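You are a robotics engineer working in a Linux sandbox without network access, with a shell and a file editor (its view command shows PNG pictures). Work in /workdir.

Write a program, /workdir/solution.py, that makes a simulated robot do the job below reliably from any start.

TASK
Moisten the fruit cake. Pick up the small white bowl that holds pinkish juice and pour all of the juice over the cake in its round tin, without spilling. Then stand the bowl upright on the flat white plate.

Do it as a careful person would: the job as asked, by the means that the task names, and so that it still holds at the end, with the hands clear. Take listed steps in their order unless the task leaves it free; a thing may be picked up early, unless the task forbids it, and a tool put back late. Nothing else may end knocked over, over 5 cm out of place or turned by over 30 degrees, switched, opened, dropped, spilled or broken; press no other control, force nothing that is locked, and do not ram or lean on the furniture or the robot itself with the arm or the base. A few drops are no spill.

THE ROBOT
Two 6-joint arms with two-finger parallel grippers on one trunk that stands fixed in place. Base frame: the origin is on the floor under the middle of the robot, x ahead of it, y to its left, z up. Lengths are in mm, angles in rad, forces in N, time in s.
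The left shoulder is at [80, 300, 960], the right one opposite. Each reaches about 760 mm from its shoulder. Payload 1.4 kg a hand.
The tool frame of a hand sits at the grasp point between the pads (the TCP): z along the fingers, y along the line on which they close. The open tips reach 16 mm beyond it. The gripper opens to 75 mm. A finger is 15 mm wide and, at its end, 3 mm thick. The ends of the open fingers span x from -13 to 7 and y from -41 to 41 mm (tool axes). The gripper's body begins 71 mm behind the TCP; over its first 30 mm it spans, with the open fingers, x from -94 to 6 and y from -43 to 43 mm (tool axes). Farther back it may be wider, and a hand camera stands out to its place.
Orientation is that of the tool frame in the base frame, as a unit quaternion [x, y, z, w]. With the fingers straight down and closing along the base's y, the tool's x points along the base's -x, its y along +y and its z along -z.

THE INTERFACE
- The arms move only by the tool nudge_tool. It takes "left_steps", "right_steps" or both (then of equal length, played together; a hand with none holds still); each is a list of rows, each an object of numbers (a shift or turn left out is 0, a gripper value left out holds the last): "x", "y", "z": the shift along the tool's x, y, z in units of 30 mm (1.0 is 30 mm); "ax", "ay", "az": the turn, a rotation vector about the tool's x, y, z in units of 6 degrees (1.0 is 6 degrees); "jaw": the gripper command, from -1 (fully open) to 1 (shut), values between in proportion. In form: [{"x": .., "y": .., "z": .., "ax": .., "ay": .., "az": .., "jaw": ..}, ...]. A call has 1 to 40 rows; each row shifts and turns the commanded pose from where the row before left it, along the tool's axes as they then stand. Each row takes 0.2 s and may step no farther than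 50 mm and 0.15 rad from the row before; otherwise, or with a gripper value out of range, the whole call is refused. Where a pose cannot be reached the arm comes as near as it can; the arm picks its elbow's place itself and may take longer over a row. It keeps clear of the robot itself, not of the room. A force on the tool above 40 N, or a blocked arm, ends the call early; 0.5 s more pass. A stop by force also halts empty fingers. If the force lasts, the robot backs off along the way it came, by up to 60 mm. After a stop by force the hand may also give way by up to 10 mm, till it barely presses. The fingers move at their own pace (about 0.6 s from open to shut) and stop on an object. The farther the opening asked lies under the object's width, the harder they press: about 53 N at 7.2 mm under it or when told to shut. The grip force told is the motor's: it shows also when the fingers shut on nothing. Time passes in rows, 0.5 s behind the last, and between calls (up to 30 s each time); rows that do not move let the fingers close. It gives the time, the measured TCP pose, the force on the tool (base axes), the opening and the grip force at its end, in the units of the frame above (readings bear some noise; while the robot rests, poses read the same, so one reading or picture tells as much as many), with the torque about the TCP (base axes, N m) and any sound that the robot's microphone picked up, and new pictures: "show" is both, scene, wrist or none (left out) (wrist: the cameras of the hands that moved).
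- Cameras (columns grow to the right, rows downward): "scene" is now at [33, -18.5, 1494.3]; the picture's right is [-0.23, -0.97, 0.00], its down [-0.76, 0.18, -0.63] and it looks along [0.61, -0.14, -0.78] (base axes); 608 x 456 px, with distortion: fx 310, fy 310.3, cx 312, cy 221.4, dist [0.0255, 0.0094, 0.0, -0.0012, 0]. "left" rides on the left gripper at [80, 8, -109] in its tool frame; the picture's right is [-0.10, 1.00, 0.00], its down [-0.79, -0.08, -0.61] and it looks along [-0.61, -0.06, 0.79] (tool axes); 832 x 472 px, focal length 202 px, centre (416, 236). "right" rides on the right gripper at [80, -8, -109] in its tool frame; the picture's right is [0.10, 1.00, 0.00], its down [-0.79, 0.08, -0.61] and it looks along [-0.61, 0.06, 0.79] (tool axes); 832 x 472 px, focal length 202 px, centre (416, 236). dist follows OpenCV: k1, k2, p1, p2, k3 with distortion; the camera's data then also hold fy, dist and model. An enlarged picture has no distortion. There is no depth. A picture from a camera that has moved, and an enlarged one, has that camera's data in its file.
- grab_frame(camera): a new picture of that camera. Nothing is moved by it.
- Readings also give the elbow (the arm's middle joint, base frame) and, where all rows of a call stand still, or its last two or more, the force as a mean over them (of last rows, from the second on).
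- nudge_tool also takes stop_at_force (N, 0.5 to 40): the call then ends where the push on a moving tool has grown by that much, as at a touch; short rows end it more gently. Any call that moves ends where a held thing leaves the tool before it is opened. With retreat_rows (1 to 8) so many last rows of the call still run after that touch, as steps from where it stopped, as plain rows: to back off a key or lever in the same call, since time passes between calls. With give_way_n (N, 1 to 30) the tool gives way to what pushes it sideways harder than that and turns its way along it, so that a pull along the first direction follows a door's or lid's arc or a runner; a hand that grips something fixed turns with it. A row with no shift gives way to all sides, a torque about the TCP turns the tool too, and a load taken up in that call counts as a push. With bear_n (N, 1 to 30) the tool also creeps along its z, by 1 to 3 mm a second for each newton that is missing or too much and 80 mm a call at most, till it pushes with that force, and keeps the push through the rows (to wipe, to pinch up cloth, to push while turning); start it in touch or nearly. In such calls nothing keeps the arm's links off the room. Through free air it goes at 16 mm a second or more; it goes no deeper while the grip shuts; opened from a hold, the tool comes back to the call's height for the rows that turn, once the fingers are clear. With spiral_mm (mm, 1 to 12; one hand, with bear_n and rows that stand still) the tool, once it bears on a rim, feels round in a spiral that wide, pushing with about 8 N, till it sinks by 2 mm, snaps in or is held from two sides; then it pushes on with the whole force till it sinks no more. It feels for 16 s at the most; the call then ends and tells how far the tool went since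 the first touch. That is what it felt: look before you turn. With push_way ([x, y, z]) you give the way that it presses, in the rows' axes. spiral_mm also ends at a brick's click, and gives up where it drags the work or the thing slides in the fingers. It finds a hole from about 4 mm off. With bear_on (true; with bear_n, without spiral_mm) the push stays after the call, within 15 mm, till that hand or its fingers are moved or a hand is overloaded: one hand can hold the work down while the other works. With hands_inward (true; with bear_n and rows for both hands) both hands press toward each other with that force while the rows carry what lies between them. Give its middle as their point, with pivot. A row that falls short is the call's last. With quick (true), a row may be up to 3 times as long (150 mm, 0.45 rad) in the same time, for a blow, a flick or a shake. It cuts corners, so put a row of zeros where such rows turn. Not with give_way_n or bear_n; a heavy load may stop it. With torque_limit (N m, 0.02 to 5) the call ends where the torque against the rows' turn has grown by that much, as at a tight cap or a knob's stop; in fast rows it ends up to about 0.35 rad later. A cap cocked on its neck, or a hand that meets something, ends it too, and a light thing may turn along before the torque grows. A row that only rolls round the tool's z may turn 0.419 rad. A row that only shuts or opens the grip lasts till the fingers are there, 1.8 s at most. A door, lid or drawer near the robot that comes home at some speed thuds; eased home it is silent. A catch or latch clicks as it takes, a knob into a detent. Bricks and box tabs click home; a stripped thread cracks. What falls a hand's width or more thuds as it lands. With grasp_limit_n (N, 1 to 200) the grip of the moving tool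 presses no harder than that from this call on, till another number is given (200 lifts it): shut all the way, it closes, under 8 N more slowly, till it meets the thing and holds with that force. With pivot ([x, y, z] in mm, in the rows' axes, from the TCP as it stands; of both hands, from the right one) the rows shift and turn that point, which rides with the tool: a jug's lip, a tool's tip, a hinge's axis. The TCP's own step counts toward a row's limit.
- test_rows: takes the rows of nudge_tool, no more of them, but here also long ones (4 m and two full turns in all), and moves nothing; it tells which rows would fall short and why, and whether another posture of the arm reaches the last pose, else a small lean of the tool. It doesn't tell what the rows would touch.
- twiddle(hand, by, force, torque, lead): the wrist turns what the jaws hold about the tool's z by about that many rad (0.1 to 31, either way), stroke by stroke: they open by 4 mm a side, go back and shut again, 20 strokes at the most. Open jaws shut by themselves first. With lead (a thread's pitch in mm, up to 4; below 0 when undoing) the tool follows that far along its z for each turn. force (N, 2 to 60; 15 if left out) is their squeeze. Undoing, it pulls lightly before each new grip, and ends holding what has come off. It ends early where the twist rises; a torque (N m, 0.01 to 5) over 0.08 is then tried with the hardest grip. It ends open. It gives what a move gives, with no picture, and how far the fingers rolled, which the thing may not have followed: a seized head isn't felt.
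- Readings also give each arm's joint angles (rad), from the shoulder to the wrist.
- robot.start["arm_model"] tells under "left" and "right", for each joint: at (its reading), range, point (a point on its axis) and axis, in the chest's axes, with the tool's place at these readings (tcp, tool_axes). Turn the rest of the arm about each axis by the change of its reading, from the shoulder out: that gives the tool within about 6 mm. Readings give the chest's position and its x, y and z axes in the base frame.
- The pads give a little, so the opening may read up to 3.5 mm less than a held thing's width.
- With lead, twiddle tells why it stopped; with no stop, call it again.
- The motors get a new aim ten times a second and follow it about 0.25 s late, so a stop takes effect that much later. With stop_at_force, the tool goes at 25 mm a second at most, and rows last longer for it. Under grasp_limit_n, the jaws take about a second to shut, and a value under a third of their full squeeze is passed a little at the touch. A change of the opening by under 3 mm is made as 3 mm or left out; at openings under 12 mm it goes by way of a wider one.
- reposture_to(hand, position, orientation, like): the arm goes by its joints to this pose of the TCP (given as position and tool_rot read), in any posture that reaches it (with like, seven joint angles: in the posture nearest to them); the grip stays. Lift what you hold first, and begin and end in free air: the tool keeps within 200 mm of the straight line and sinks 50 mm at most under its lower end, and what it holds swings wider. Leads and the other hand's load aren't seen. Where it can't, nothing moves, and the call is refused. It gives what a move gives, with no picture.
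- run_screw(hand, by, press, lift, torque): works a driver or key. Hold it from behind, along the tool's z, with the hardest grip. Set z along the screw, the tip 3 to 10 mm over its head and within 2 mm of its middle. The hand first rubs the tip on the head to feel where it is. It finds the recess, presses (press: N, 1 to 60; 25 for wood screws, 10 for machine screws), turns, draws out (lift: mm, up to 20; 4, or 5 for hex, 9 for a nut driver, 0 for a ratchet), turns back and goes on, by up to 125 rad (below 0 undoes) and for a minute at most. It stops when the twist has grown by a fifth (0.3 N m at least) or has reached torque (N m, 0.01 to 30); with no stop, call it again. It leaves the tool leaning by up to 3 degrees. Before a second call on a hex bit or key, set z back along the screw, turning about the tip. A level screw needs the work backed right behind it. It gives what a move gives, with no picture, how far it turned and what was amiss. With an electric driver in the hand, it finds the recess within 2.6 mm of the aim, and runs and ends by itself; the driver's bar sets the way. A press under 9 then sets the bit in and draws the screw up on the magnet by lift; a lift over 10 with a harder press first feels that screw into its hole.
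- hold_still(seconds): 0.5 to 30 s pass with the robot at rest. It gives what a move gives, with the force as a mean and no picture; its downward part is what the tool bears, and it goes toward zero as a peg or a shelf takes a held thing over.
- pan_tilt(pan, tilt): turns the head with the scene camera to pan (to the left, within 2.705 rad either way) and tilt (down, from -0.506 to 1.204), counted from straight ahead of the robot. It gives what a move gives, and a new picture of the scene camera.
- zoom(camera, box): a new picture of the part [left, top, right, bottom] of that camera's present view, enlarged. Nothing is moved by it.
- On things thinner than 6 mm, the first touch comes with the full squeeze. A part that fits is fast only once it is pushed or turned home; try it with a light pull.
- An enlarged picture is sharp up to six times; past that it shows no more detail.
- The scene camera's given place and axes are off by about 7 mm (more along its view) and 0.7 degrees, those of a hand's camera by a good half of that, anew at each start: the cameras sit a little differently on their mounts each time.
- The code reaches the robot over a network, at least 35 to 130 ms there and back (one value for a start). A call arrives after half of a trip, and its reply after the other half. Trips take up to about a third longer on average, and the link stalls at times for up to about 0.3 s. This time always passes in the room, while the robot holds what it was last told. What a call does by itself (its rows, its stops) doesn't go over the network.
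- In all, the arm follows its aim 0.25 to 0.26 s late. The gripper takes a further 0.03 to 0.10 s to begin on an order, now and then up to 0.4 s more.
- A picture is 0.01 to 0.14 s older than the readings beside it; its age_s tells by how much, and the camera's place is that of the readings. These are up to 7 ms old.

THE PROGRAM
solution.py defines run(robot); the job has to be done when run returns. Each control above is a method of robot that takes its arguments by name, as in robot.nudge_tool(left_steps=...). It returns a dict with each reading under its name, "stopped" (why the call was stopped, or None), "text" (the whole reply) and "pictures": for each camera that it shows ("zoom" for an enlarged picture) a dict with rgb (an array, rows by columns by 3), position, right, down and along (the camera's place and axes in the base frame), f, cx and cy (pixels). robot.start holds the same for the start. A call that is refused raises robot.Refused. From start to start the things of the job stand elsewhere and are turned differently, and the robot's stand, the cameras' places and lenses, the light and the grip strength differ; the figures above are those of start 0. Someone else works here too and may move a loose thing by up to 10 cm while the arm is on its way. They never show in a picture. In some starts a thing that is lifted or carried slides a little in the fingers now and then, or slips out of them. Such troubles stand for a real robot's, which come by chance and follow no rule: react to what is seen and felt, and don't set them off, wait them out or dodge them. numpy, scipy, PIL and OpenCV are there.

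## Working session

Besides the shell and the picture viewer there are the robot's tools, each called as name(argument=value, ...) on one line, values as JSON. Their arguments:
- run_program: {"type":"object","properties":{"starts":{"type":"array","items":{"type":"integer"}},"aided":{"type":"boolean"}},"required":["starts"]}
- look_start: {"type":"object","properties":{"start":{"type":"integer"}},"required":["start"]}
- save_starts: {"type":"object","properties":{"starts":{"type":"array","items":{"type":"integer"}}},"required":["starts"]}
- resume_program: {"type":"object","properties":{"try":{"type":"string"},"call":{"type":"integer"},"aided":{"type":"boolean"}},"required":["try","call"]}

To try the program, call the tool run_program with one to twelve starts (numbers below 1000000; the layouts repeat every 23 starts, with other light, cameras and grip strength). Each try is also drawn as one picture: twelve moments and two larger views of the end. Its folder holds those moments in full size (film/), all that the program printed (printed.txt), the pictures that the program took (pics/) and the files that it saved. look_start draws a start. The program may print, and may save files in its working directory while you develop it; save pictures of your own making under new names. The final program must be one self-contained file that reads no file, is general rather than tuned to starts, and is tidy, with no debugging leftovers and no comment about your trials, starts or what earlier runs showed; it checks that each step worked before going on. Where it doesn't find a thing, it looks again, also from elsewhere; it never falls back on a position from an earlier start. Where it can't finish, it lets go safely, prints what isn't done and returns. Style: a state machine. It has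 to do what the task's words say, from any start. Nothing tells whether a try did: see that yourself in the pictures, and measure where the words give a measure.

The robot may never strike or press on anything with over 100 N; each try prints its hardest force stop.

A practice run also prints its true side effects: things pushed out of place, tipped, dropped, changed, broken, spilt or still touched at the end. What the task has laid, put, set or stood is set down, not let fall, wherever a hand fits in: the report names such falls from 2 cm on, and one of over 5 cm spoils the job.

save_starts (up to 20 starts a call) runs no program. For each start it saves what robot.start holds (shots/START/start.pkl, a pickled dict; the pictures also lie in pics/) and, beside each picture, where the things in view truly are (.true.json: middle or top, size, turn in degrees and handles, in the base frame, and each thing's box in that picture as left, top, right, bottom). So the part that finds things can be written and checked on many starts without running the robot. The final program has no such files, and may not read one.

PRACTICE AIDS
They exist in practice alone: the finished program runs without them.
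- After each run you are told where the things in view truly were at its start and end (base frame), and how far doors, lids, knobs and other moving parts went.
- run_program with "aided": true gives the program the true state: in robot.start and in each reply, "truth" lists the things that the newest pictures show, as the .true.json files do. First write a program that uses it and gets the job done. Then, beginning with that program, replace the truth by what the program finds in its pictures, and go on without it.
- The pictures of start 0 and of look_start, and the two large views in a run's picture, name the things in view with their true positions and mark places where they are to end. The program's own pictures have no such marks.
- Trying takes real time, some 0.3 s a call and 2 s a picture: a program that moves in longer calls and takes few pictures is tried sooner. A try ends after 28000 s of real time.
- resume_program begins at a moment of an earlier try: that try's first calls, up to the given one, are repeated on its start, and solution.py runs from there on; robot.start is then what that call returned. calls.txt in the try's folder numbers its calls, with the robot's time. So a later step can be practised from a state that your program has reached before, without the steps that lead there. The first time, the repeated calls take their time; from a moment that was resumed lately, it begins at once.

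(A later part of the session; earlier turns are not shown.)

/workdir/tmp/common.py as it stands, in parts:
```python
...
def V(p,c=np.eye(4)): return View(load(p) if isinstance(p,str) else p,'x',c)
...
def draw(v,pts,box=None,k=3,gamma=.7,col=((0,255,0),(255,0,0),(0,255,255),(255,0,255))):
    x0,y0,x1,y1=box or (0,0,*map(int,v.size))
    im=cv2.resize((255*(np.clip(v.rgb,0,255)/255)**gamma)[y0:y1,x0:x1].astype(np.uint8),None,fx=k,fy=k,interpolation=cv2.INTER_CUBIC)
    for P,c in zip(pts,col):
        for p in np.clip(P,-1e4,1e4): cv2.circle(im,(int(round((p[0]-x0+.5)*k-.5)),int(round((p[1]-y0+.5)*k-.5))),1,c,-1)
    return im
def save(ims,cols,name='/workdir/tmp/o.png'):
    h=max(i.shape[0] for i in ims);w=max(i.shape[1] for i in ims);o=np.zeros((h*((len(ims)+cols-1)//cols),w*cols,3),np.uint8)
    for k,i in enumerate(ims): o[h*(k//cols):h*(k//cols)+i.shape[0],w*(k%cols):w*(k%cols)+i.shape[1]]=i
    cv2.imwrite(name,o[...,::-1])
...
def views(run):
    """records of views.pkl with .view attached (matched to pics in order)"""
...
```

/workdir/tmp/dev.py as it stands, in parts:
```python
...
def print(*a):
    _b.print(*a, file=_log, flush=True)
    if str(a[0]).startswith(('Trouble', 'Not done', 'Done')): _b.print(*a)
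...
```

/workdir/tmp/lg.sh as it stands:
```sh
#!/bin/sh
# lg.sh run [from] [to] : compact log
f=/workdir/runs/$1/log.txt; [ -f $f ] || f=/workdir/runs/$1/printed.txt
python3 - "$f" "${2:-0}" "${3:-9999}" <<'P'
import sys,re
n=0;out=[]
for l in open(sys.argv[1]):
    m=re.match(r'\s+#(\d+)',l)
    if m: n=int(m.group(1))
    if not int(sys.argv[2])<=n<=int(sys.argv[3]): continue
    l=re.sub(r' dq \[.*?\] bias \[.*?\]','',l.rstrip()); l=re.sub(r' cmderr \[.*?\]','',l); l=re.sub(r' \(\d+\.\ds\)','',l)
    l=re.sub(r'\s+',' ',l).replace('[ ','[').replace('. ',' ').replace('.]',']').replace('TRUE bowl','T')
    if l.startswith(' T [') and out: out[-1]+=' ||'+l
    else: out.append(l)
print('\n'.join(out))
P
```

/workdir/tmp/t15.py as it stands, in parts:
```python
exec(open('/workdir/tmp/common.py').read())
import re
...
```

```bash
cd /workdir; cat > tmp/slides.py <<'E'
import sys,re,glob,numpy as np
for pat in sys.argv[1:]:
  for d in sorted(glob.glob(f'/workdir/runs/{pat}*')):
    try: L=open(d+'/log.txt').read().splitlines()
    except: continue
    st=None;ws=[];errs=[];plans=[];tr=0;last=None;plate=None;tilts=[]
    for l in L:
        if l.startswith('=='): st=l[3:]
        m=re.search(r' w ([\d.]+) F',l)
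        if m and st in('lift','carry_to_cake','pour','inspect','carry_to_plate','set_down'):
            w=float(m.group(1))
            if not ws or abs(ws[-1]-w)>.15: ws.append(w)
        m=re.search(r'TRUE bowl \[(.*?)\] tilt (\S+)(?: \| est \[(.*?)\] tilt (\S+))?',l)
        if m:
            last=np.array(m.group(1).split(),float)
            if m.group(3) and st=='set_down': errs.append((np.round(last-np.array(m.group(3).split(),float)),m.group(2)))
        m=re.search(r'TRUE side plate \[(.*?)\]',l)
        if m: plate=np.array(m.group(1).split(),float)
        if 'best_plan' in l: plan=re.sub(r'.*best_plan: ','',l)[:44]
        if l=='== take': plans.append(plan)
        if l.startswith('Trouble'): tr+=1
    n=int(d.split('start')[1])
    print(d.split('/')[-1],'L',n%23,'|',' > '.join(plans),'| w',ws,'| err',errs[-6] if len(errs)>6 else None,'off',None if plate is None else np.round((last-plate)[:2]),'troubles',tr)
E
python3 tmp/slides.py 019 020 021
```

```text
019_start37 L 14 | left finger 1 lean 63 skew 40 yaw 185 pours  > right finger -1 lean 54 skew 0 yaw 145 pours | w [4.1, 7.1, 6.3] | err (array([-1., -8., -3.]), '4') off [1. 7.] troubles 0
019_start43 L 20 | left finger 1 lean 57 skew 0 yaw 210 pours T | w [7.1, 5.1, 4.8, 4.4] | err (array([ 11., -11.,  15.]), '9') off [ 29. -12.] troubles 1
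019_start60 L 14 | left finger 1 lean 63 skew 40 yaw 175 pours  > right finger -1 lean 54 skew 0 yaw 145 pours | w [4.1, 7.7, 7.9, 7.7] | err (array([ 1., -6., -6.]), '2') off [0. 3.] troubles 0
019_start83 L 14 | left finger 1 lean 63 skew 40 yaw 185 pours  > right finger -1 lean 54 skew 0 yaw 145 pours | w [3.6, 6.5] | err (array([-1., -6., -4.]), '1') off [0. 0.] troubles 0
020_start106 L 14 | left finger 1 lean 63 skew 40 yaw 180 pours  > right finger -1 lean 54 skew 0 yaw 145 pours | w [7.6, 2.6, 3.0, 5.9, 5.6, 5.3] | err (array([-4.,  1.,  0.]), '7') off [0. 9.] troubles 0
020_start23 L 0 | right finger 1 lean 50 skew 0 yaw 280 pours  | w [5.8] | err (array([ 4., -7., -1.]), '0') off [5. 6.] troubles 0
020_start24 L 1 | right finger -1 lean 54 skew 0 yaw 140 pours | w [6.1] | err (array([ 2., -8., -1.]), '1') off [3. 6.] troubles 0
020_start32 L 9 | left finger 1 lean 46 skew 0 yaw 220 pours F > right finger -1 lean 57 skew 0 yaw 145 pours | w [5.3, 7.0] | err (array([-6.,  7.,  0.]), '4') off [ 2. -1.] troubles 0
020_start35 L 12 | right finger -1 lean 57 skew 0 yaw 145 pours | w [5.6] | err (array([-10.,   7.,  -4.]), '4') off [7. 9.] troubles 0
020_start38 L 15 | left finger -1 lean 50 skew 0 yaw 95 pours F > right finger -1 lean 54 skew 0 yaw 145 pours > left finger -1 lean 46 skew 0 yaw 90 pours F | w [6.0, 5.8, 5.5, 6.5, 5.5, 5.0, 4.8, 4.5] | err (array([1., 1., 4.]), '2') off [12.  5.] troubles 0
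020_start43 L 20 | left finger 1 lean 57 skew 0 yaw 210 pours T | w [7.8, 7.5, 7.1, 4.8] | err (array([  3., -12.,  18.]), '15') off [ 20. -16.] troubles 0
020_start60 L 14 | left finger 1 lean 63 skew 34 yaw 180 pours  > right finger -1 lean 54 skew 0 yaw 145 pours | w [3.8, 3.6, 6.5, 6.3] | err (array([-3., -7.,  1.]), '3') off [3. 5.] troubles 0
021_start200 L 16 | right finger -1 lean 50 skew 0 yaw 145 pours | w [5.4] | err (array([-7.,  2.,  2.]), '2') off [2. 8.] troubles 0
021_start201 L 17 | right finger -1 lean 50 skew 0 yaw 150 pours | w [4.4, 4.0, 3.7, 3.3] | err (array([-7.,  7.,  3.]), '5') off [ 3. 16.] troubles 0
021_start202 L 18 | right finger -1 lean 46 skew 0 yaw 155 pours | w [5.9, 5.5] | err (array([  8., -10.,  -1.]), '2') off [2. 8.] troubles 0
021_start203 L 19 | right finger -1 lean 50 skew 0 yaw 150 pours | w [6.1] | err (array([ 12., -18.,   3.]), '3') off [5. 5.] troubles 0
021_start205 L 21 | right finger -1 lean 50 skew 0 yaw 140 pours | w [6.2, 5.9] | err (array([  3., -13.,   1.]), '2') off [-1. 10.] troubles 0
021_start206 L 22 | right finger -1 lean 46 skew 0 yaw 150 pours | w [5.4, 5.0, 4.7, 4.2] | err (array([12.,  7.,  0.]), '13') off [10. 31.] troubles 0
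021_start207 L 0 | right finger 1 lean 50 skew 0 yaw 280 pours  | w [4.4, 4.1, 3.2, 2.4] | err (array([ 4., -1.,  6.]), '9') off [-1. 10.] troubles 0
021_start209 L 2 | right finger -1 lean 57 skew 0 yaw 155 pours | w [7.6] | err (array([-13.,   5.,   2.]), '4') off [1. 2.] troubles 0
021_start210 L 3 | right finger -1 lean 46 skew 0 yaw 145 pours | w [5.5, 5.1, 4.3] | err (array([-6., 14.,  8.]), '10') off [ 3. 17.] troubles 0
021_start211 L 4 | right finger -1 lean 50 skew 0 yaw 145 pours | w [5.5, 5.3] | err (array([ 16., -11.,  -0.]), '4') off [6. 7.] troubles 0
021_start212 L 5 | right finger -1 lean 54 skew 0 yaw 140 pours | w [5.7, 5.5] | err (array([ 4., -3., -2.]), '3') off [12. -7.] troubles 0
021_start213 L 6 | left finger 1 lean 54 skew 0 yaw 225 pours T | w [6.0] | err (array([-2.,  1.,  0.]), '2') off [8. 2.] troubles 0
```

```bash
cd /workdir; sh tmp/lg.sh 021_start207 13 47| cut -c1-200; sh tmp/lg.sh 021_start201 13 22| cut -c1-200
```

```text
 #13 r 12r t=33.1 at [489.4 -64 940.9] spare 185 w 44.0 F 3
 #14 r 2r t=34.0 at [487.8 -63.4 936.5] spare 188 w 44.0 F 4
 #15 r 6r t=38.2 at [488 -63.2 935.2] spare 189 w 6.1 F 2 || T [483 -21 925] tilt 1
 #16 r 6r t=40.0 at [488.2 -63.5 935.3] spare 190 w 5.6 F 2
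== lift
 #17 r 17r t=44.0 at [488.8 -63.5 966 ] spare 175 w 4.4 F 4 || T [484 -15 946] tilt 5 | est [481.4 -17.5 955 ] tilt 1
 #18 r 9r t=46.3 at [487.9 -66.3 1051.8] spare 127 w 4.4 F 5 || T [483 -17 1033] tilt 5 | est [480.4 -17.6 1033.4] tilt 2
== carry_to_cake
 #19 r 23r t=51.5 at [560.8 -375 1064 ] spare 77 w 4.4 F 8 || T [565 -318 1048] tilt 5 | est [562.1 -325.9 1045.1] tilt 2
 #20 r 6r t=53.3 at [559.9 -375.7 1054.7] spare 78 w 4.4 F 7 || T [563 -319 1040] tilt 6 | est [560.4 -326.4 1036.5] tilt 1
 #21 r 1r t=54.1 at [559.9 -375.7 1054.7] spare 78 w 4.4 F 5 || T [563 -319 1040] tilt 6 | est [560.4 -326.4 1036.5] tilt 1
 still_there: True R118 off [4.2 -8.5 -3.7] flat [-1 -12.6 0 ] sup 0.89
== pour
 #22 r 2r t=55.4 at [559.8 -375.7 1054.4] spare 78 w 4.4 F 4 || T [563 -319 1040] tilt 6 | est [560 -326.3 1036.3] tilt 1
 #23 r 32r t=62.4 at [579.2 -335.4 1089.4] spare 72 w 4.4 F 7 || T [575 -319 1037] tilt 47 | est [574.1 -319 1039.7] tilt 51
 #24 r 32r t=69.4 at [557.6 -260.3 1105.8] spare 181 w 4.1 F 5 || T [582 -287 1056] tilt 94 | est [570.1 -281.8 1059.5] tilt 99
 #25 hold_still {'seconds': 2.5} t=72.4 || T [581 -287 1056] tilt 94 | est [570.1 -281.8 1059.5] tilt 99
 #26 r 26r t=78.2 at [563 -377.1 1049.4] spare 74 w 3.2 F 5 || T [568 -318 1031] tilt 7 | est [562.8 -327 1029.7] tilt 1
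== inspect
 #27 pan_tilt {'pan': 0.0, 'tilt': 0.85} t=79.2 || T [567 -318 1031] tilt 7 | est [562.8 -325.5 1023.3] tilt 2
 best_showing: [562.9 -324.6 1058.2] tilt 27
 #28 r 11r t=82.1 at [560.7 -376.5 1069 ] spare 147 w 2.4 F 6 || T [578 -327 1034] tilt 17 | est [571.7 -331.7 1034.1] tilt 26
 #29 r 6r t=83.9 at [556.5 -374.7 1079.5] spare 147 w 2.4 F 4 || T [574 -322 1046] tilt 18 | est [569.7 -329.5 1039.8] tilt 27
 #30 zoom {'camera': 'scene', 'box': [402, 122, 520, 210]} t=None || T [574 -322 1045] tilt 18 | est [569.7 -329.5 1039.8] tilt 27
 seek_ring: R52 [567.9 -318.4 1061.7] off [6.7 5.1 1.4] tilt [-15.6 10.2] sup 0.89
 juice_share: 0.000 wall 1.00
== carry_to_plate
 #31 r 23r t=90.2 at [399.1 60.6 1069.9] spare 117 w 2.4 F 7 || T [380 109 1048] tilt 8 | est [376 110.5 1042.1] tilt 1
 #32 r 4r t=91.6 at [400.1 61.9 1065.7] spare 115 w 2.4 F 5 || T [381 110 1043] tilt 9 | est [376.7 111.5 1037.5] tilt 1
 #33 r 1r t=92.4 at [400.1 61.9 1065.8] spare 115 w 2.4 F 5 || T [381 110 1043] tilt 9 | est [376.6 111.4 1037.6] tilt 1
 seek_ring: R98 [422.6 166.2 922.2] off [-3.1 2.1 2.2] tilt [0.1 -0.7] sup 1.00
 twist [0.8 2.9 0 ] -15.3 middle [422.9 164.6 920 ]
== set_down
 #34 r 8r t=95.3 at [444.7 113.3 1065.5] spare 64 w 2.4 F 8 || T [426 161 1043] tilt 8 | est [421.3 162.5 1036.8] tilt 0
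 #35 r 7r t=97.3 at [444.8 115.4 1015.5] spare 91 w 2.4 F 3 || T [426 163 993] tilt 8 | est [421.5 164.6 986.7] tilt 0
 #36 r 4r t=98.7 at [445.3 116 1012.3] spare 93 w 2.4 F 6 || T [427 164 990] tilt 9 | est [422 165.5 983.9] tilt 0
 #37 r 1r t=99.4 at [445.9 115.4 1012.1] spare 93 w 2.4 F 0 || T [427 164 990] tilt 9 | est [422.7 164.9 983.6] tilt 0
 still_there: True R98 off [0.7 0.2 -0.1] flat [0.6 0.1 0 ] sup 0.87
 #38 r 7r t=101.6 at [445.7 115 981.6] spare 108 w 2.4 F 1 || T [426 163 959] tilt 9 | est [422.4 164.5 953.2] tilt 0
 #39 r 4r t=103.0 at [445.2 115.3 974.5] spare 112 w 2.4 F 3 || T [426 163 952] tilt 9 | est [421.9 164.8 946.1] tilt 0
 #40 r 2r t=104.0 at [445.4 115.4 970.4] spare 113 w 2.4 F 0 || T [426 163 948] tilt 9 | est [422.1 164.9 942 ] tilt 0
 #41 r 2r t=105.0 at [446.1 115.4 966.2] spare 116 w 2.4 F 1 || T [427 164 944] tilt 9 | est [423.1 165 937.7] tilt 0
 #42 r 2r t=105.9 at [446 117.3 961.8] spare 116 w 2.4 F 5 || T [428 165 939] tilt 9 | est [422.7 166.8 933.4] tilt 0
 #43 r 2r t=106.9 at [447 116.6 958.7] spare 118 w 2.4 F 1 || T [428 165 937] tilt 9 | est [423.9 166.2 930.3] tilt 0
 #44 r 2r t=107.9 at [446.1 116.9 955.9] spare 119 w 2.4 F 1 || T [428 165 934] tilt 9 | est [423 166.5 927.5] tilt 0
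 #45 r 2r t=108.8 at [447.3 117.5 955.4] spare 121 w 2.4 F 2 || T [429 166 934] tilt 8 | est [424.4 167.3 927.2] tilt 1
 #46 r 2r t=109.8 at [448.5 118 955.1] spare 122 w 2.4 F 3 || T [430 167 934] tilt 8 | est [425.9 168 927.1] tilt 2
== let_go
 #47 r 6r t=111.8 at [449.5 120.1 957.7] spare 123 w 44.2 F 2 || T [426 169 931] tilt 0
 #13 r 12r t=33.7 at [459.9 22.6 941.2] spare 152 w 44.0 F 2
 #14 r 2r t=34.7 at [460.1 22.8 935.9] spare 152 w 44.0 F 1
 #15 r 6r t=38.9 at [460.8 22.8 933.9] spare 153 w 6.4 F 3 || T [491 1 925] tilt 2
 #16 r 6r t=40.7 at [460.9 22.8 933.9] spare 153 w 5.7 F 4
== lift
 #17 r 16r t=44.5 at [461 24.6 962.7] spare 141 w 4.4 F 4 || T [497 4 946] tilt 2 | est [501.7 1.9 951.9] tilt 1
 #18 r 9r t=46.9 at [458.6 25.1 1051.2] spare 97 w 4.4 F 4 || T [495 4 1036] tilt 4 | est [502 1 1033.2] tilt 1
== carry_to_cake
 #19 r 27r t=53.0 at [526 -151.5 1062.7] spare 29 w 4.4 F 2 || T [511 -194 1045] tilt 3 | est [515 -198.9 1041.9] tilt 4
 #20 r 7r t=55.0 at [523.9 -157.5 1053 ] spare 29 w 4.4 F 2 || T [508 -200 1037] tilt 4 | est [511.2 -205.3 1034.3] tilt 1
 #21 r 1r t=55.8 at [523.9 -157.5 1052.8] spare 29 w 4.4 F 6 || T [508 -200 1037] tilt 4 | est [511.2 -205.3 1034.1] tilt 1
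 still_there: True R118 off [-10.3 -5.9 1.4] flat [-8.9 -8.1 0 ] sup 0.59
== pour
 #22 r 2r t=57.2 at [524 -157.4 1051.7] spare 29 w 4.4 F 7 || T [508 -200 1035] tilt 4 | est [511.2 -205.1 1033 ] tilt 1
```

```bash
cd /workdir; cat > tmp/t16.py <<'E'
exec(open('/workdir/tmp/common.py').read())
ims=[]
for r in sys.argv[1:]:
    vs,pics=views(r)
    for v in vs:
        if v['kind']=='still' or (v['kind']=='ring' and v['radius']>90 and v['camera']!='scene'):
            w=V(v['pic']); im=draw(w,[],(216,40,616,340),1.2); cv2.putText(im,f"{r} {v['n']}",(5,20),0,.6,(255,255,0),2); ims.append(im)
save(ims,3)
E
python3 tmp/t16.py 021_start207 021_start201 021_start210 020_start43
```

```text
(no output)
```

View /workdir/tmp/o.png

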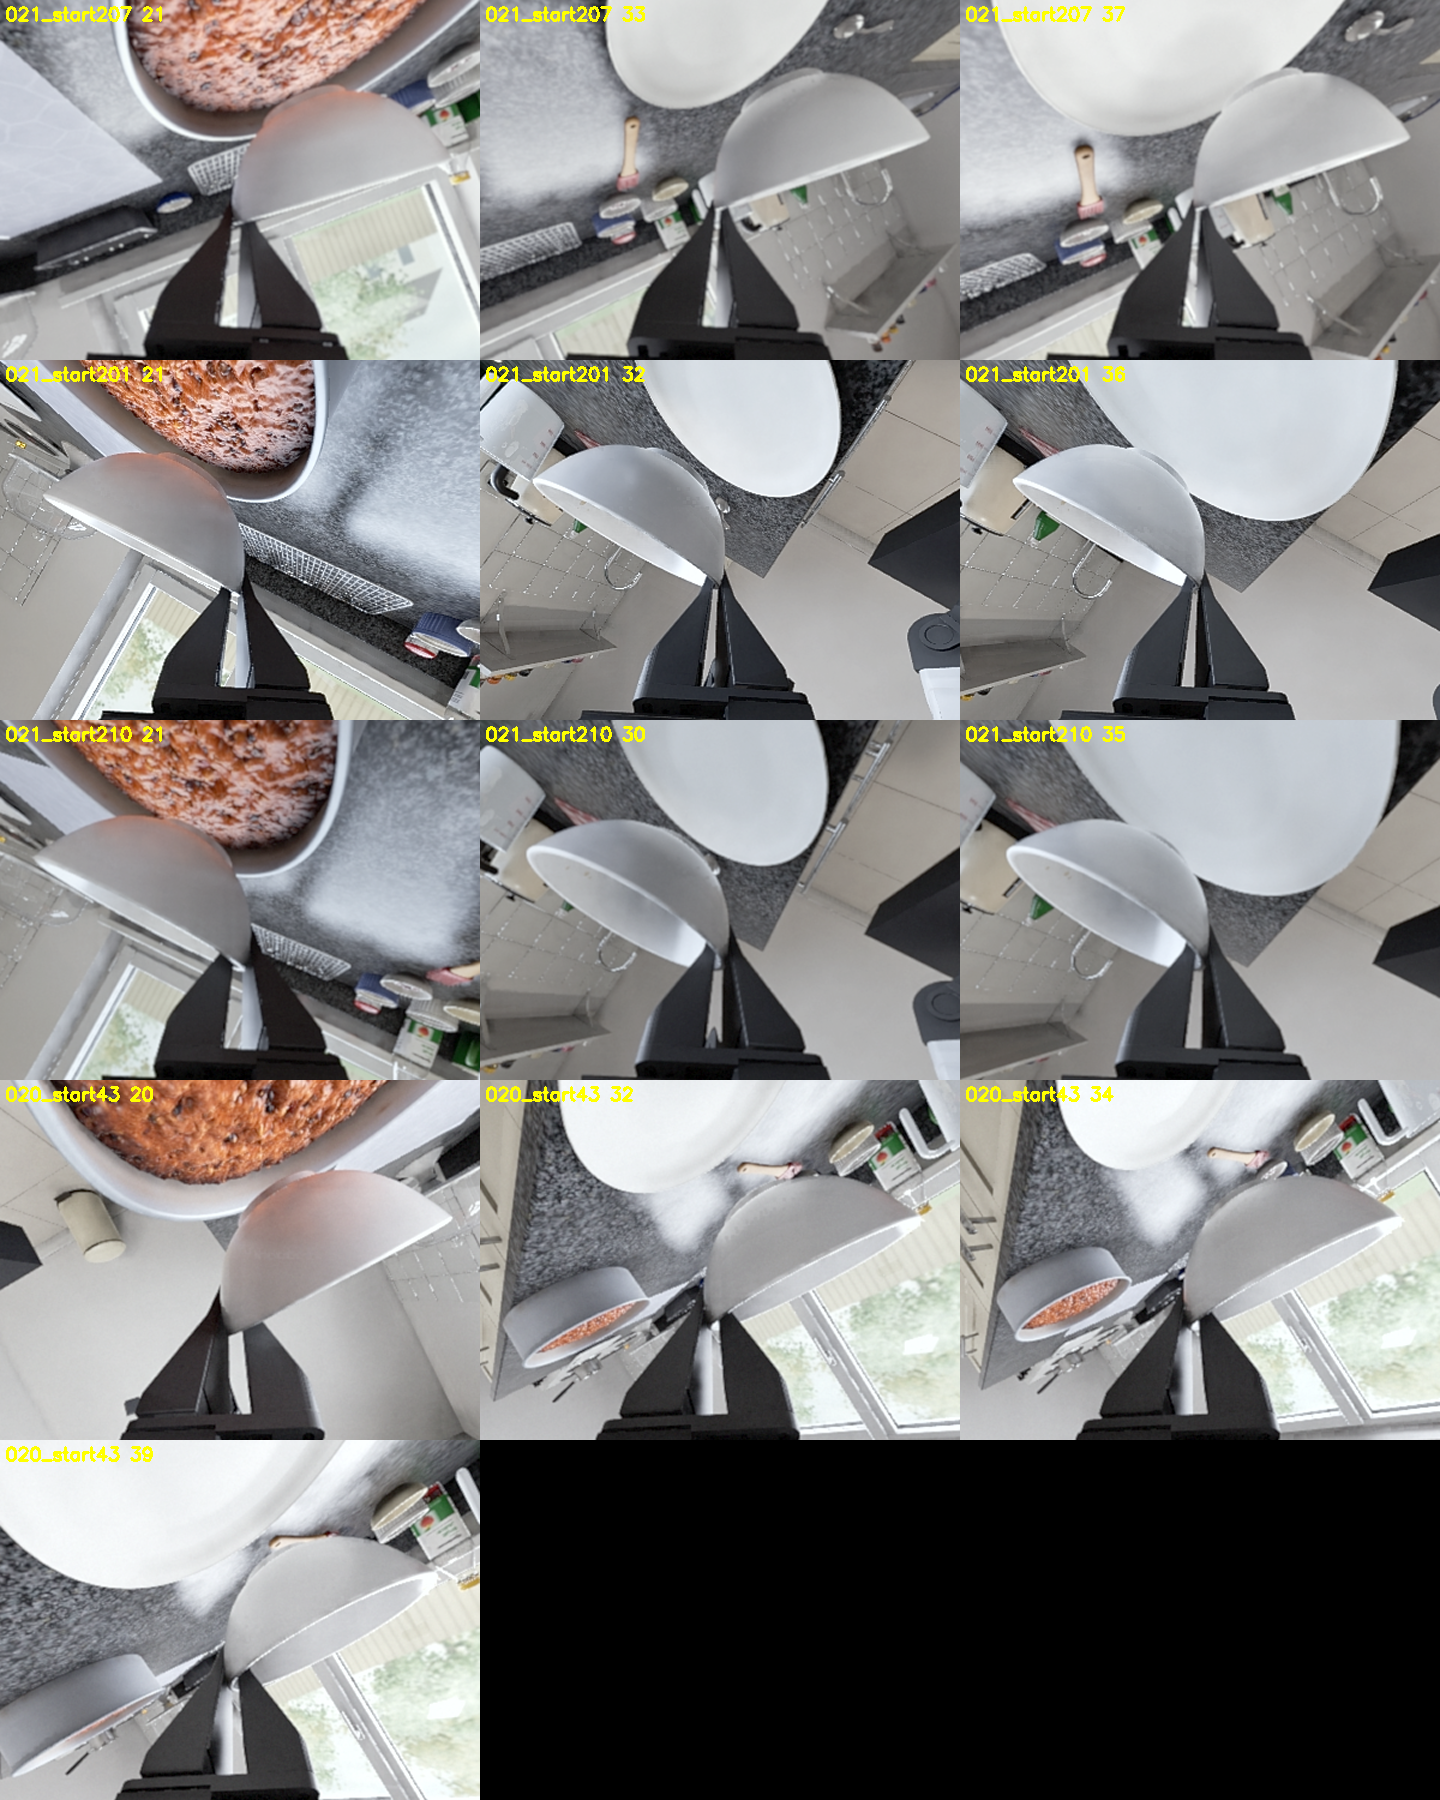

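```bash
cd /workdir; head -4 runs/020_start60/log.txt; sed -n '/== approach/,/== carry_to_counter/p' runs/020_start60/log.txt | head -42 | cut -c1-230; echo; sed -n '/== take/,/== carry_to_counter/p' runs/020_start106/log.txt | head -24 | cut -c1-230
```

```text
        TRUE bowl [747.  37. 925.] tilt 0 
        TRUE cake tin [ 587. -247.  937.]
        TRUE side plate [508. 228. 910.]
== survey
== approach
      best_plan: left finger 1 lean 57 skew 12 yaw 205 pours False cost 9.79 (0.6s)
    #9 l 20r t=25.7 at [ 592.2   87.  1043.8] cmderr [-1.2  2.1  3. ] dq [ 0.3 -0.5  0.3  0.2 -0.3 -0.4] bias [0. 0. 0. 0. 0. 0.] spare 18 w 49.0 F 11  
    #10 l  1r t=26.4 at [ 592.1   87.  1043.9] cmderr [-1.3  2.1  3.1] dq [ 0.2 -0.6  0.3  0.2 -0.3 -0.4] bias [0. 0. 0. 0. 0. 0.] spare 18 w 49.0 F 5  
      seek_ring: R52 [743.3  50.9 916.2] off [ -8.7  -3.  -31.3] tilt [ 6.4 -1.3] sup 1.00 (1.1s)
      twist [ 1.2 -6.4  0. ] 12.9 middle [756.5  48.2 947.5] 
      best_plan: left finger 1 lean 63 skew 27 yaw 195 pours False cost 15.19 (0.2s)
== aim
    #11 l 11r t=30.6 at [ 677.7   58.1 1024.3] cmderr [-2.8  1.2  4.2] dq [-0.  -0.6  0.   0.9  0.2  0.2] bias [0. 0. 0. 0. 0. 0.] spare 12 w 56.0 F 5  
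    #12 l  1r t=31.3 at [ 677.7   58.  1024.4] cmderr [-2.8  1.1  4.3] dq [-0.  -0.6 -0.   1.   0.2  0.2] bias [0. 0. 0. 0. 0. 0.] spare 12 w 56.0 F 4  
      seek_ring: R52 [764.2  43.6 944.9] off [ 7.7 -4.6 -2.6] tilt [1.  0.1] sup 1.00 (0.4s)
      twist [ 1.7 -7.3  0. ] 13.9 middle [765.6  43.8 947.5] 
      best_plan: None (0.1s)
      best_plan: None (0.1s)
      best_plan: left finger 1 lean 63 skew 34 yaw 180 pours False cost 17.01 (0.2s)
== take
    #13 l 16r t=36.0 at [705.1  49.7 944.5] cmderr [-1.1  2.5  7. ] dq [ 0.3 -1.   0.4  0.5 -0.5  0.2] bias [0. 0. 0. 0. 0. 0.] spare 5 w 59.0 F 6  
    #14 l  4r t=37.4 at [707.3  47.3 942.5] cmderr [ 0.4  2.1 10.6] dq [ 0.3 -1.6  1.5 -0.8 -0.6  0.3] bias [-0.2  0.6  0.  -0.6  0.4 -0.1] spare 5 w 59.0 F 9  
    #15 l  2r t=38.3 at [707.8  47.3 941.5] cmderr [ 2.5  1.9 13.8] dq [ 0.3 -1.5  0.9 -1.  -0.4  0.3] bias [-0.3  0.8  0.  -0.1  0.6 -0.3] spare 5 w 59.0 F 3  
    #16 l  2r t=39.3 at [708.   46.4 933.8] cmderr [4.4 0.9 9.3] dq [ 0.2  0.7 -2.5  0.6 -0.2  0.3] bias [-0.3  1.   0.   0.4  0.5 -0.3] spare 3 w 59.0 F 5  
    #17 l  2r t=40.2 at [708.2  46.1 937.5] cmderr [5.  0.3 9.8] dq [ 0.1 -0.7  0.6 -1.9  0.   0.3] bias [-0.2  0.7  0.   0.6  0.2 -0.3] spare 5 w 59.0 F 10  
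        TRUE bowl [744.  39. 927.] tilt 8 
    #18 l  6r t=45.4 at [707.1  45.4 936.9] cmderr [ 3.9 -0.4  9.2] dq [ 0.1 -0.6  0.3 -1.4 -0.1  0. ] bias [-0.2  0.7  0.   0.6  0.2 -0.3] spare 5 w 6.5 F 7  
        TRUE bowl [737.  59. 932.] tilt 35 
    #19 l  6r t=47.1 at [707.2  45.4 937. ] cmderr [ 4.  -0.4  9.3] dq [ 0.1 -0.6  0.3 -1.4  0.   0.1] bias [-0.2  0.7  0.   0.6  0.2 -0.3] spare 5 w 6.5 F 6  
        TRUE bowl [737.  58. 932.] tilt 35 
== lift
    #20 l 21r t=51.9 at [691.2  44.4 968.7] cmderr [ -6.2   3.1 -27.3] dq [ 0.1  1.3  0.7  2.   0.1 -0.2] bias [-0.2 -1.5 -0.8 -1.8  0.2 -0.3] spare 10 w 3.8 F 3  
        TRUE bowl [723.  50. 941.] tilt 25 | est [737.8  60.7 955.3] tilt 21
    #21 l 12r t=54.9 at [ 645.9   57.5 1054.4] cmderr [ -1.9   2.2 -29.7] dq [ 0.3  1.8  0.7  1.5 -0.3 -0.8] bias [-0.2 -1.5 -0.8 -1.8  0.2 -0.3] spare 28 w 3.8 F 3  
        TRUE bowl [ 689.   59. 1042.] tilt 27 | est [ 697.3   72.7 1032.6] tilt 21
== carry_to_counter
== approach
      best_plan: right finger -1 lean 57 skew 0 yaw 140 pours True cost 1.46 (1.3s)
    #42 r 21r t=96.3 at [ 477.     3.  1044.7] cmderr [-0.  -1.3  3.9] dq [-0.2 -0.6  0.2 -0.2  0.1  0.3] bias [0. 0. 0. 0. 0. 0.] spare 54 w 43.9 F 5  
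    #43 r  1r t=97.0 at [ 477.     3.  1044.8] cmderr [-0.  -1.3  4. ] dq [-0.2 -0.6  0.2 -0.2  0.1  0.3] bias [0. 0. 0. 0. 0. 0.] spare 54 w 43.9 F 4  
      seek_ring: R52 [570.3 -12.7 960.9] off [ -0.1 -10.8  13.4] tilt [-1.5  1.7] sup 1.00 (1.9s)
      twist [2.3 0.2 0. ] -10.5 middle [568.1 -10.2 947.5] 
      best_plan: right finger -1 lean 54 skew 0 yaw 145 pours True cost 1.03 (0.3s)
== aim
    #44 r 13r t=102.5 at [ 501.6   -6.  1023.8] cmderr [-0.2 -0.   8.7] dq [ 0.1 -0.6 -0.8  0.7 -0.4  0.3] bias [0. 0. 0. 0. 0. 0.] spare 116 w 43.9 F 2  
    #45 r  4r t=103.9 at [ 501.8   -5.8 1014.9] cmderr [-0.1  0.2  6.7] dq [ 0.1 -0.6 -0.2 -0.  -0.4  0.2] bias [-0.1  0.4  0.6 -0.5  0.3 -0.2] spare 120 w 43.9 F 2  

== take
    #14 l 16r t=38.1 at [713.5  48.2 942. ] cmderr [ 0.8  2.1 10.3] dq [ 0.2 -1.1  0.4 -0.  -0.3  0.5] bias [ 0.1  0.7  0.  -0.5 -0.2 -0.2] spare 5 w 61.1 F 1  
    #15 l  2r t=39.1 at [713.1  47.1 939.6] cmderr [ 1.9  2.6 10.5] dq [ 0.3 -1.1  0.7 -0.6 -0.5  0.4] bias [-0.2  0.9  0.  -0.2  0.2 -0.4] spare 5 w 61.1 F 6  
    #16 l  6r t=44.5 at [717.8  45.2 942.2] cmderr [ 6.6  0.7 13.1] dq [ 0.2 -0.1 -1.  -1.2  0.2  0.3] bias [-0.2  0.9  0.  -0.2  0.2 -0.4] spare 4 w 4.3 F 1  
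        TRUE bowl [744.  58. 932.] tilt 30 
    #17 l  6r t=46.2 at [717.7  44.9 942.6] cmderr [ 6.5  0.4 13.5] dq [ 0.1 -0.6 -0.1 -1.8  0.6  0.2] bias [-0.2  0.9  0.  -0.2  0.2 -0.4] spare 4 w 3.6 F 3  
        TRUE bowl [744.  59. 932.] tilt 30 
== lift
    #18 l 23r t=51.4 at [700.2  48.1 960.8] cmderr [ -7.3   3.8 -41.5] dq [ 0.2  1.5  2.6  1.  -0.2 -0.4] bias [-0.2 -1.5 -0.8 -1.8  0.2 -0.4] spare 13 w 7.6 F 7  
        TRUE bowl [732.  49. 932.] tilt 29 | est [745.8  67.7 948.4] tilt 24
    #19 l  4r t=52.8 at [701.5  47.5 974.5] cmderr [ -6.2   2.7 -37. ] dq [ 0.1  2.1  0.5  2.4 -0.1 -0.8] bias [-0.2 -2.2 -0.8 -1.9  0.2  0.2] spare 11 w 2.6 F 3  
        TRUE bowl [741.  58. 950.] tilt 18 | est [747.3  67.  962.9] tilt 25
    #20 l 12r t=55.8 at [ 659.6   64.2 1057.7] cmderr [ -2.9   2.1 -34.4] dq [ 0.2  1.8  1.   1.9 -0.1 -1. ] bias [-0.2 -2.2 -0.8 -1.9  0.2  0.2] spare 29 w 2.6 F 4  
        TRUE bowl [ 705.   74. 1040.] tilt 19 | est [ 711.2   82.7 1038.3] tilt 26
== carry_to_counter
== take
    #46 r 12r t=111.7 at [543.   23.8 935.6] cmderr [-1.   0.8  6.9] dq [ 0.2 -0.7 -0.2  0.5 -0.2  0.4] bias [-0.2  0.5  0.5 -0.5  0.3 -0.3] spare 112 w 43.9 F 5  
    #47 r  6r t=115.8 at [543.8  24.3 935.4] cmderr [-0.2  1.3  6.7] dq [ 0.1 -0.6 -0.2  0.1 -0.2  0.4] bias [-0.2  0.5  0.5 -0.5  0.3 -0.3] spare 112 w 5.9 F 3  
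        TRUE bowl [578.  -6. 925.] tilt 1 
    #48 r  6r t=117.6 at [543.8  24.3 935.4] cmderr [-0.2  1.3  6.7] dq [ 0.1 -0.6 -0.2  0.1 -0.2  0.4] bias [-0.2  0.5  0.5 -0.5  0.3 -0.3] spare 112 w 5.9 F 1  
== lift
    #49 r 17r t=121.6 at [544.7  24.7 962. ] cmderr [ -5.3  -2.8 -30.4] dq [ 0.1  2.   0.5  1.9 -0.3  0.3] bias [-0.2 -1.5 -0.8 -1.8  0.3 -0.3] spare 100 w 5.9 F 4  
        TRUE bowl [579.  -6. 949.] tilt 1 | est [582.7  -2.  951.2] tilt 0
    #50 r  9r t=124.0 at [ 544.9   24.4 1042.7] cmderr [ -2.6  -1.3 -28.4] dq [ 0.1  1.8  0.6  1.8 -0.1  0.4] bias [-0.2 -1.5 -0.8 -1.8  0.3 -0.3] spare 62 w 5.9 F 8  
```

View /workdir/runs/020_start60/film.png

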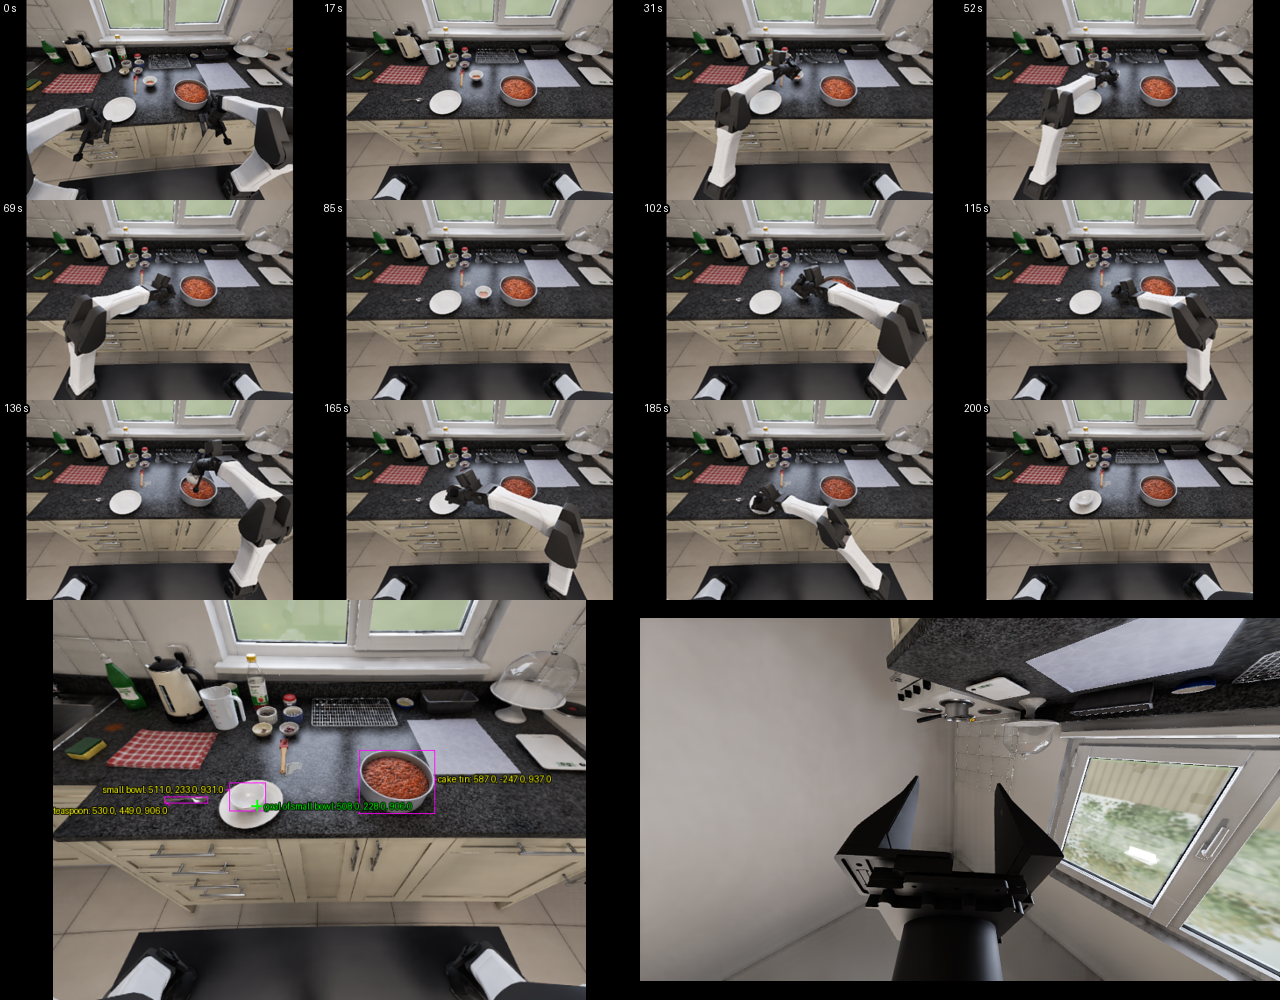

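```bash
cd /workdir; for r in 017_start14 017_start37 018_start37 019_start37 019_start60 019_start83 020_start60 020_start106; do echo "--- $r"; sh tmp/lg.sh $r 0 26 | sed -n '/== aim/,/== carry_to/p' | grep -v "seek_ring\|None\|==" | cut -c1-170; done
```

```text
--- 017_start14
 #11 l 11r t=29.9 at [684.9 57.2 1023.1] spare 10 w 56.0 F 8
 #12 l 4r t=31.3 at [688.6 55.1 1016.6] spare 7 w 56.0 F 4
 #13 l 1r t=32.1 at [688.6 55.1 1016.6] spare 7 w 56.0 F 5
 offsets [0 -3.8 8.2 -9.9 -1.1 2.2] middle [773.8 36.1 947.5]
 best_plan: left finger 1 lean 63 skew 40 yaw 175 pours False cost 19.73
 #14 l 14r t=36.0 at [720.9 43.8 941 ] spare 5 w 61.0 F 2
 #15 l 2r t=37.1 at [722.1 41.7 933 ] spare 4 w 61.0 F 7
 #16 l 4r t=38.4 at [721.7 42.3 936.6] spare 6 w 61.0 F 10 || T [745 38 927] tilt 5
 #17 l 2r t=39.4 at [722.3 41.8 940.7] spare 4 w 61.0 F 1 || T [747 37 925] tilt 1
 #18 l 2r t=40.5 at [721.1 41.9 940.6] spare 4 w 61.0 F 10
 #19 l 6r t=42.7 at [726.5 41.6 947.7] spare 3 w 3.2 F 11 || T [744 56 932] tilt 29
 #20 l 9r t=45.0 at [710.4 46.9 963.9] spare 8 w 3.2 F 12 || T [730 60 932] tilt 26 | est [750.2 75.2 948.5] tilt 0
 #21 l 6r t=47.0 at [700.1 50.2 958.6] spare 11 w 3.2 F 12 || T [728 60 941] tilt 26 | est [738.8 79 941.3] tilt 3
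 #22 l 7r t=49.0 at [705.4 47.3 971.8] spare 10 w 3.2 F 7 || T [734 57 956] tilt 28 | est [745 75.7 956.2] tilt 0
 #23 l 9r t=51.4 at [669.7 48.7 1044.1] spare 17 w 3.2 F 4 || T [706 55 1033] tilt 28 | est [709.9 76.7 1029.2] tilt 1
--- 017_start37
 #11 l 11r t=30.3 at [684.1 55.1 1022.3] spare 10 w 56.0 F 2
 #12 l 4r t=31.8 at [687.3 53.9 1016.2] spare 9 w 56.0 F 5
 #13 l 1r t=32.6 at [687.3 53.9 1015.9] spare 9 w 56.0 F 2
 offsets [-0 -3.8 8 -9.7 -1 2.2] middle [770.8 38 947.5]
 best_plan: left finger 1 lean 63 skew 40 yaw 185 pours False cost 18.67
 #14 l 15r t=36.7 at [725 33.9 945.2] spare 4 w 61.0 F 4
 #15 l 4r t=38.2 at [721.7 35.1 938.8] spare 7 w 61.0 F 10
 #16 l 4r t=39.6 at [724 33.8 939.1] spare 5 w 61.0 F 7
 #17 l 6r t=41.9 at [727.8 33.7 945.7] spare 5 w 3.9 F 1 || T [745 59 932] tilt 26
 #18 l 10r t=44.5 at [715.6 39.7 967.4] spare 13 w 3.8 F 6 || T [735 63 931] tilt 25 | est [750.4 74.5 953.2] tilt 3
 #19 l 6r t=46.4 at [700.9 45.3 947.7] spare 14 w 3.8 F 3 || T [728 65 931] tilt 22 | est [734.1 80.5 931 ] tilt 3
 TRUE MOVED side plate [507 228 910] -> [506 230 910]
 #20 l 8r t=48.6 at [704.6 43.6 960.2] spare 12 w 3.8 F 4 || T [730 63 943] tilt 24 | est [738.3 78.5 944 ] tilt 2
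 #21 l 6r t=50.5 at [708.6 42.6 972.7] spare 13 w 3.8 F 4 || T [735 60 958] tilt 26 | est [743 77.2 957.3] tilt 1
 #22 l 8r t=52.7 at [682.8 61.8 1046.6] spare 16 w 3.8 F 4 || T [713 77 1035] tilt 27 | est [717.6 96.5 1030.5] tilt 2
--- 018_start37
--- 019_start37
 #11 l 12r t=32.3 at [686.9 42.2 1025.5] spare 9 w 50.0 F 14
 #12 l 1r t=33.2 at [687.3 42.4 1025.4] spare 9 w 50.0 F 2
 offsets [-0 -3.8 7.8 -9.4 -0.8 2.1] middle [771 38.2 947.5]
 best_plan: left finger 1 lean 63 skew 40 yaw 185 pours False cost 16.84
 #13 l 15r t=37.7 at [723.2 35.1 951.9] spare 5 w 61.0 F 7
 #14 l 4r t=39.2 at [724.9 34 938.6] spare 5 w 61.0 F 10
 #15 l 4r t=40.6 at [723.3 34.2 937.5] spare 7 w 61.0 F 2
 #16 l 6r t=42.5 at [722.4 33.9 938.2] spare 6 w 61.1 F 6
 #17 l 6r t=47.9 at [724.1 33.6 945.9] spare 5 w 4.7 F 4 || T [740 59 931] tilt 25
 #18 l 6r t=49.8 at [724.5 34.1 947.3] spare 4 w 4.1 F 6 || T [741 59 931] tilt 25
 #19 l 9r t=52.2 at [704.7 42.1 955.4] spare 13 w 4.1 F 9 || T [727 64 931] tilt 22 | est [748.2 65.6 942.4] tilt 22
 TRUE MOVED side plate [508 228 910] -> [506 230 910]
 #20 l 7r t=54.3 at [699.2 45.4 957.5] spare 11 w 4.0 F 17 || T [723 65 937] tilt 21 | est [742.1 69.3 942.9] tilt 20
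 #21 l 7r t=56.3 at [704.1 42.3 972.1] spare 11 w 4.0 F 4 || T [729 61 956] tilt 24 | est [747.7 65.5 959 ] tilt 23
 #22 l 8r t=58.6 at [676.6 60.9 1041.1] spare 17 w 4.0 F 12 || T [706 76 1028] tilt 24 | est [720.7 84.2 1027.7] tilt 24
 #23 l 4r t=60.0 at [678.4 63.3 1046.4] spare 13 w 4.0 F 5 || T [706 79 1033] tilt 24 | est [722.5 86.6 1033.2] tilt 23
--- 019_start60
 #11 l 11r t=31.1 at [687.9 49 1029.2] spare 10 w 50.0 F 2
 #12 l 4r t=32.4 at [689.7 48 1020.4] spare 10 w 50.0 F 2
 #13 l 1r t=33.2 at [689.6 48 1020.3] spare 11 w 50.0 F 1
 offsets [0.1 -4 8.6 -10.6 -1 2.4] middle [773.9 38.5 947.5]
 best_plan: left finger 1 lean 63 skew 40 yaw 175 pours False cost 17.30
 #14 l 15r t=37.5 at [723.1 45.2 943.7] spare 5 w 61.0 F 2 || T [748 36 925] tilt 0
 #15 l 2r t=38.5 at [724.1 45.2 936 ] spare 4 w 61.0 F 6
 #16 l 2r t=39.4 at [722.7 44.4 929.1] spare 3 w 61.0 F 6 || T [746 38 927] tilt 7
 #17 l 4r t=40.8 at [724.5 42.4 958.4] spare 5 w 61.0 F 3 || T [747 38 926] tilt 5
 #18 l 7r t=42.8 at [719.3 43.1 942.8] spare 5 w 61.0 F 2 || T [748 37 925] tilt 1
 #19 l 6r t=48.7 at [721.4 40.8 944.5] spare 3 w 5.2 F 9 || T [742 54 932] tilt 30
 #20 l 6r t=50.4 at [721.8 42.2 946.1] spare 4 w 4.1 F 1 || T [743 54 932] tilt 29
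 #21 l 9r t=52.8 at [708.8 46.2 978 ] spare 14 w 4.1 F 3 || T [731 58 932] tilt 28 | est [756.9 60.6 968.4] tilt 26
 TRUE MOVED side plate [507 229 910] -> [505 230 910]
 #22 l 8r t=55.0 at [690 51.7 952.7] spare 11 w 4.1 F 3 || T [719 60 931] tilt 24 | est [735.8 67.2 936 ] tilt 20
 #23 l 9r t=57.3 at [696.4 51.8 956.5] spare 12 w 4.1 F 12 || T [725 59 937] tilt 25 | est [742.7 67.6 941.3] tilt 22
 #24 l 7r t=59.3 at [700.6 47.6 964.4] spare 12 w 4.1 F 2 || T [731 56 946] tilt 27 | est [747.6 62.8 950.9] tilt 23
 #25 l 4r t=60.6 at [702.4 47.5 968.5] spare 12 w 4.1 F 3 || T [734 54 951] tilt 28 | est [749.7 62.3 955.9] tilt 24
 #26 l 9r t=63.0 at [669.7 50.1 1044.6] spare 17 w 4.1 F 6 || T [706 55 1031] tilt 29 | est [717.4 64.5 1033.1] tilt 25
--- 019_start83
 #11 l 13r t=31.6 at [690.5 56 1027.6] spare 12 w 61.1 F 2
 #12 l 4r t=33.0 at [691.3 55.5 1024.6] spare 13 w 61.1 F 2
 #13 l 1r t=33.8 at [691.3 55.5 1024.5] spare 13 w 61.1 F 2
 offsets [0 -4.1 8.4 -10.2 -0.6 1.5] middle [771 39.8 947.5]
 best_plan: left finger 1 lean 63 skew 40 yaw 185 pours False cost 16.87
 #14 l 12r t=37.5 at [723.3 37.1 942.2] spare 5 w 61.1 F 4
 #15 l 2r t=38.7 at [722.1 36.6 941.1] spare 7 w 61.1 F 6
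 #16 l 6r t=44.3 at [726.9 34.3 945.5] spare 6 w 4.4 F 6 || T [743 59 931] tilt 23
 #17 l 6r t=46.1 at [726.6 34.7 945.7] spare 6 w 3.9 F 1 || T [744 60 931] tilt 23
 #18 l 10r t=48.8 at [705.6 44.5 945.3] spare 18 w 3.6 F 10 || T [731 64 931] tilt 21 | est [749.4 67.9 932.9] tilt 23
 #19 l 8r t=51.0 at [704.3 43.7 953.7] spare 14 w 3.6 F 4 || T [728 65 936] tilt 20 | est [747.7 67.2 940.4] tilt 22
 #20 l 7r t=53.0 at [707.3 42.9 973 ] spare 13 w 3.6 F 5 || T [731 63 957] tilt 22 | est [751.3 66.1 961 ] tilt 25
 #21 l 9r t=55.4 at [682.8 60.2 1049 ] spare 17 w 3.6 F 5 || T [710 77 1037] tilt 23 | est [728.4 83.2 1035.6] tilt 26
--- 020_start60
 #11 l 11r t=30.6 at [677.7 58.1 1024.3] spare 12 w 56.0 F 5
 #12 l 1r t=31.3 at [677.7 58 1024.4] spare 12 w 56.0 F 4
 twist [1.7 -7.3 0 ] 13.9 middle [765.6 43.8 947.5]
 best_plan: left finger 1 lean 63 skew 34 yaw 180 pours False cost 17.01
 #13 l 16r t=36.0 at [705.1 49.7 944.5] spare 5 w 59.0 F 6
 #14 l 4r t=37.4 at [707.3 47.3 942.5] spare 5 w 59.0 F 9
 #15 l 2r t=38.3 at [707.8 47.3 941.5] spare 5 w 59.0 F 3
 #16 l 2r t=39.3 at [708 46.4 933.8] spare 3 w 59.0 F 5
 #17 l 2r t=40.2 at [708.2 46.1 937.5] spare 5 w 59.0 F 10 || T [744 39 927] tilt 8
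 #18 l 6r t=45.4 at [707.1 45.4 936.9] spare 5 w 6.5 F 7 || T [737 59 932] tilt 35
 #19 l 6r t=47.1 at [707.2 45.4 937 ] spare 5 w 6.5 F 6 || T [737 58 932] tilt 35
 #20 l 21r t=51.9 at [691.2 44.4 968.7] spare 10 w 3.8 F 3 || T [723 50 941] tilt 25 | est [737.8 60.7 955.3] tilt 21
 #21 l 12r t=54.9 at [645.9 57.5 1054.4] spare 28 w 3.8 F 3 || T [689 59 1042] tilt 27 | est [697.3 72.7 1032.6] tilt 21
--- 020_start106
 #11 l 11r t=31.3 at [681.8 55.7 1029.2] spare 10 w 53.1 F 7
 #12 l 4r t=32.6 at [683.9 55.6 1020.3] spare 12 w 53.1 F 12
 #13 l 1r t=33.4 at [683.9 55.4 1020.1] spare 12 w 53.1 F 3
 twist [2 -7 0] 13.9 middle [766.1 44.3 947.5]
 best_plan: left finger 1 lean 63 skew 40 yaw 180 pours False cost 18.88
 #14 l 16r t=38.1 at [713.5 48.2 942 ] spare 5 w 61.1 F 1
 #15 l 2r t=39.1 at [713.1 47.1 939.6] spare 5 w 61.1 F 6
 #16 l 6r t=44.5 at [717.8 45.2 942.2] spare 4 w 4.3 F 1 || T [744 58 932] tilt 30
 #17 l 6r t=46.2 at [717.7 44.9 942.6] spare 4 w 3.6 F 3 || T [744 59 932] tilt 30
 #18 l 23r t=51.4 at [700.2 48.1 960.8] spare 13 w 7.6 F 7 || T [732 49 932] tilt 29 | est [745.8 67.7 948.4] tilt 24
 #19 l 4r t=52.8 at [701.5 47.5 974.5] spare 11 w 2.6 F 3 || T [741 58 950] tilt 18 | est [747.3 67 962.9] tilt 25
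 #20 l 12r t=55.8 at [659.6 64.2 1057.7] spare 29 w 2.6 F 4 || T [705 74 1040] tilt 19 | est [711.2 82.7 1038.3] tilt 26
```

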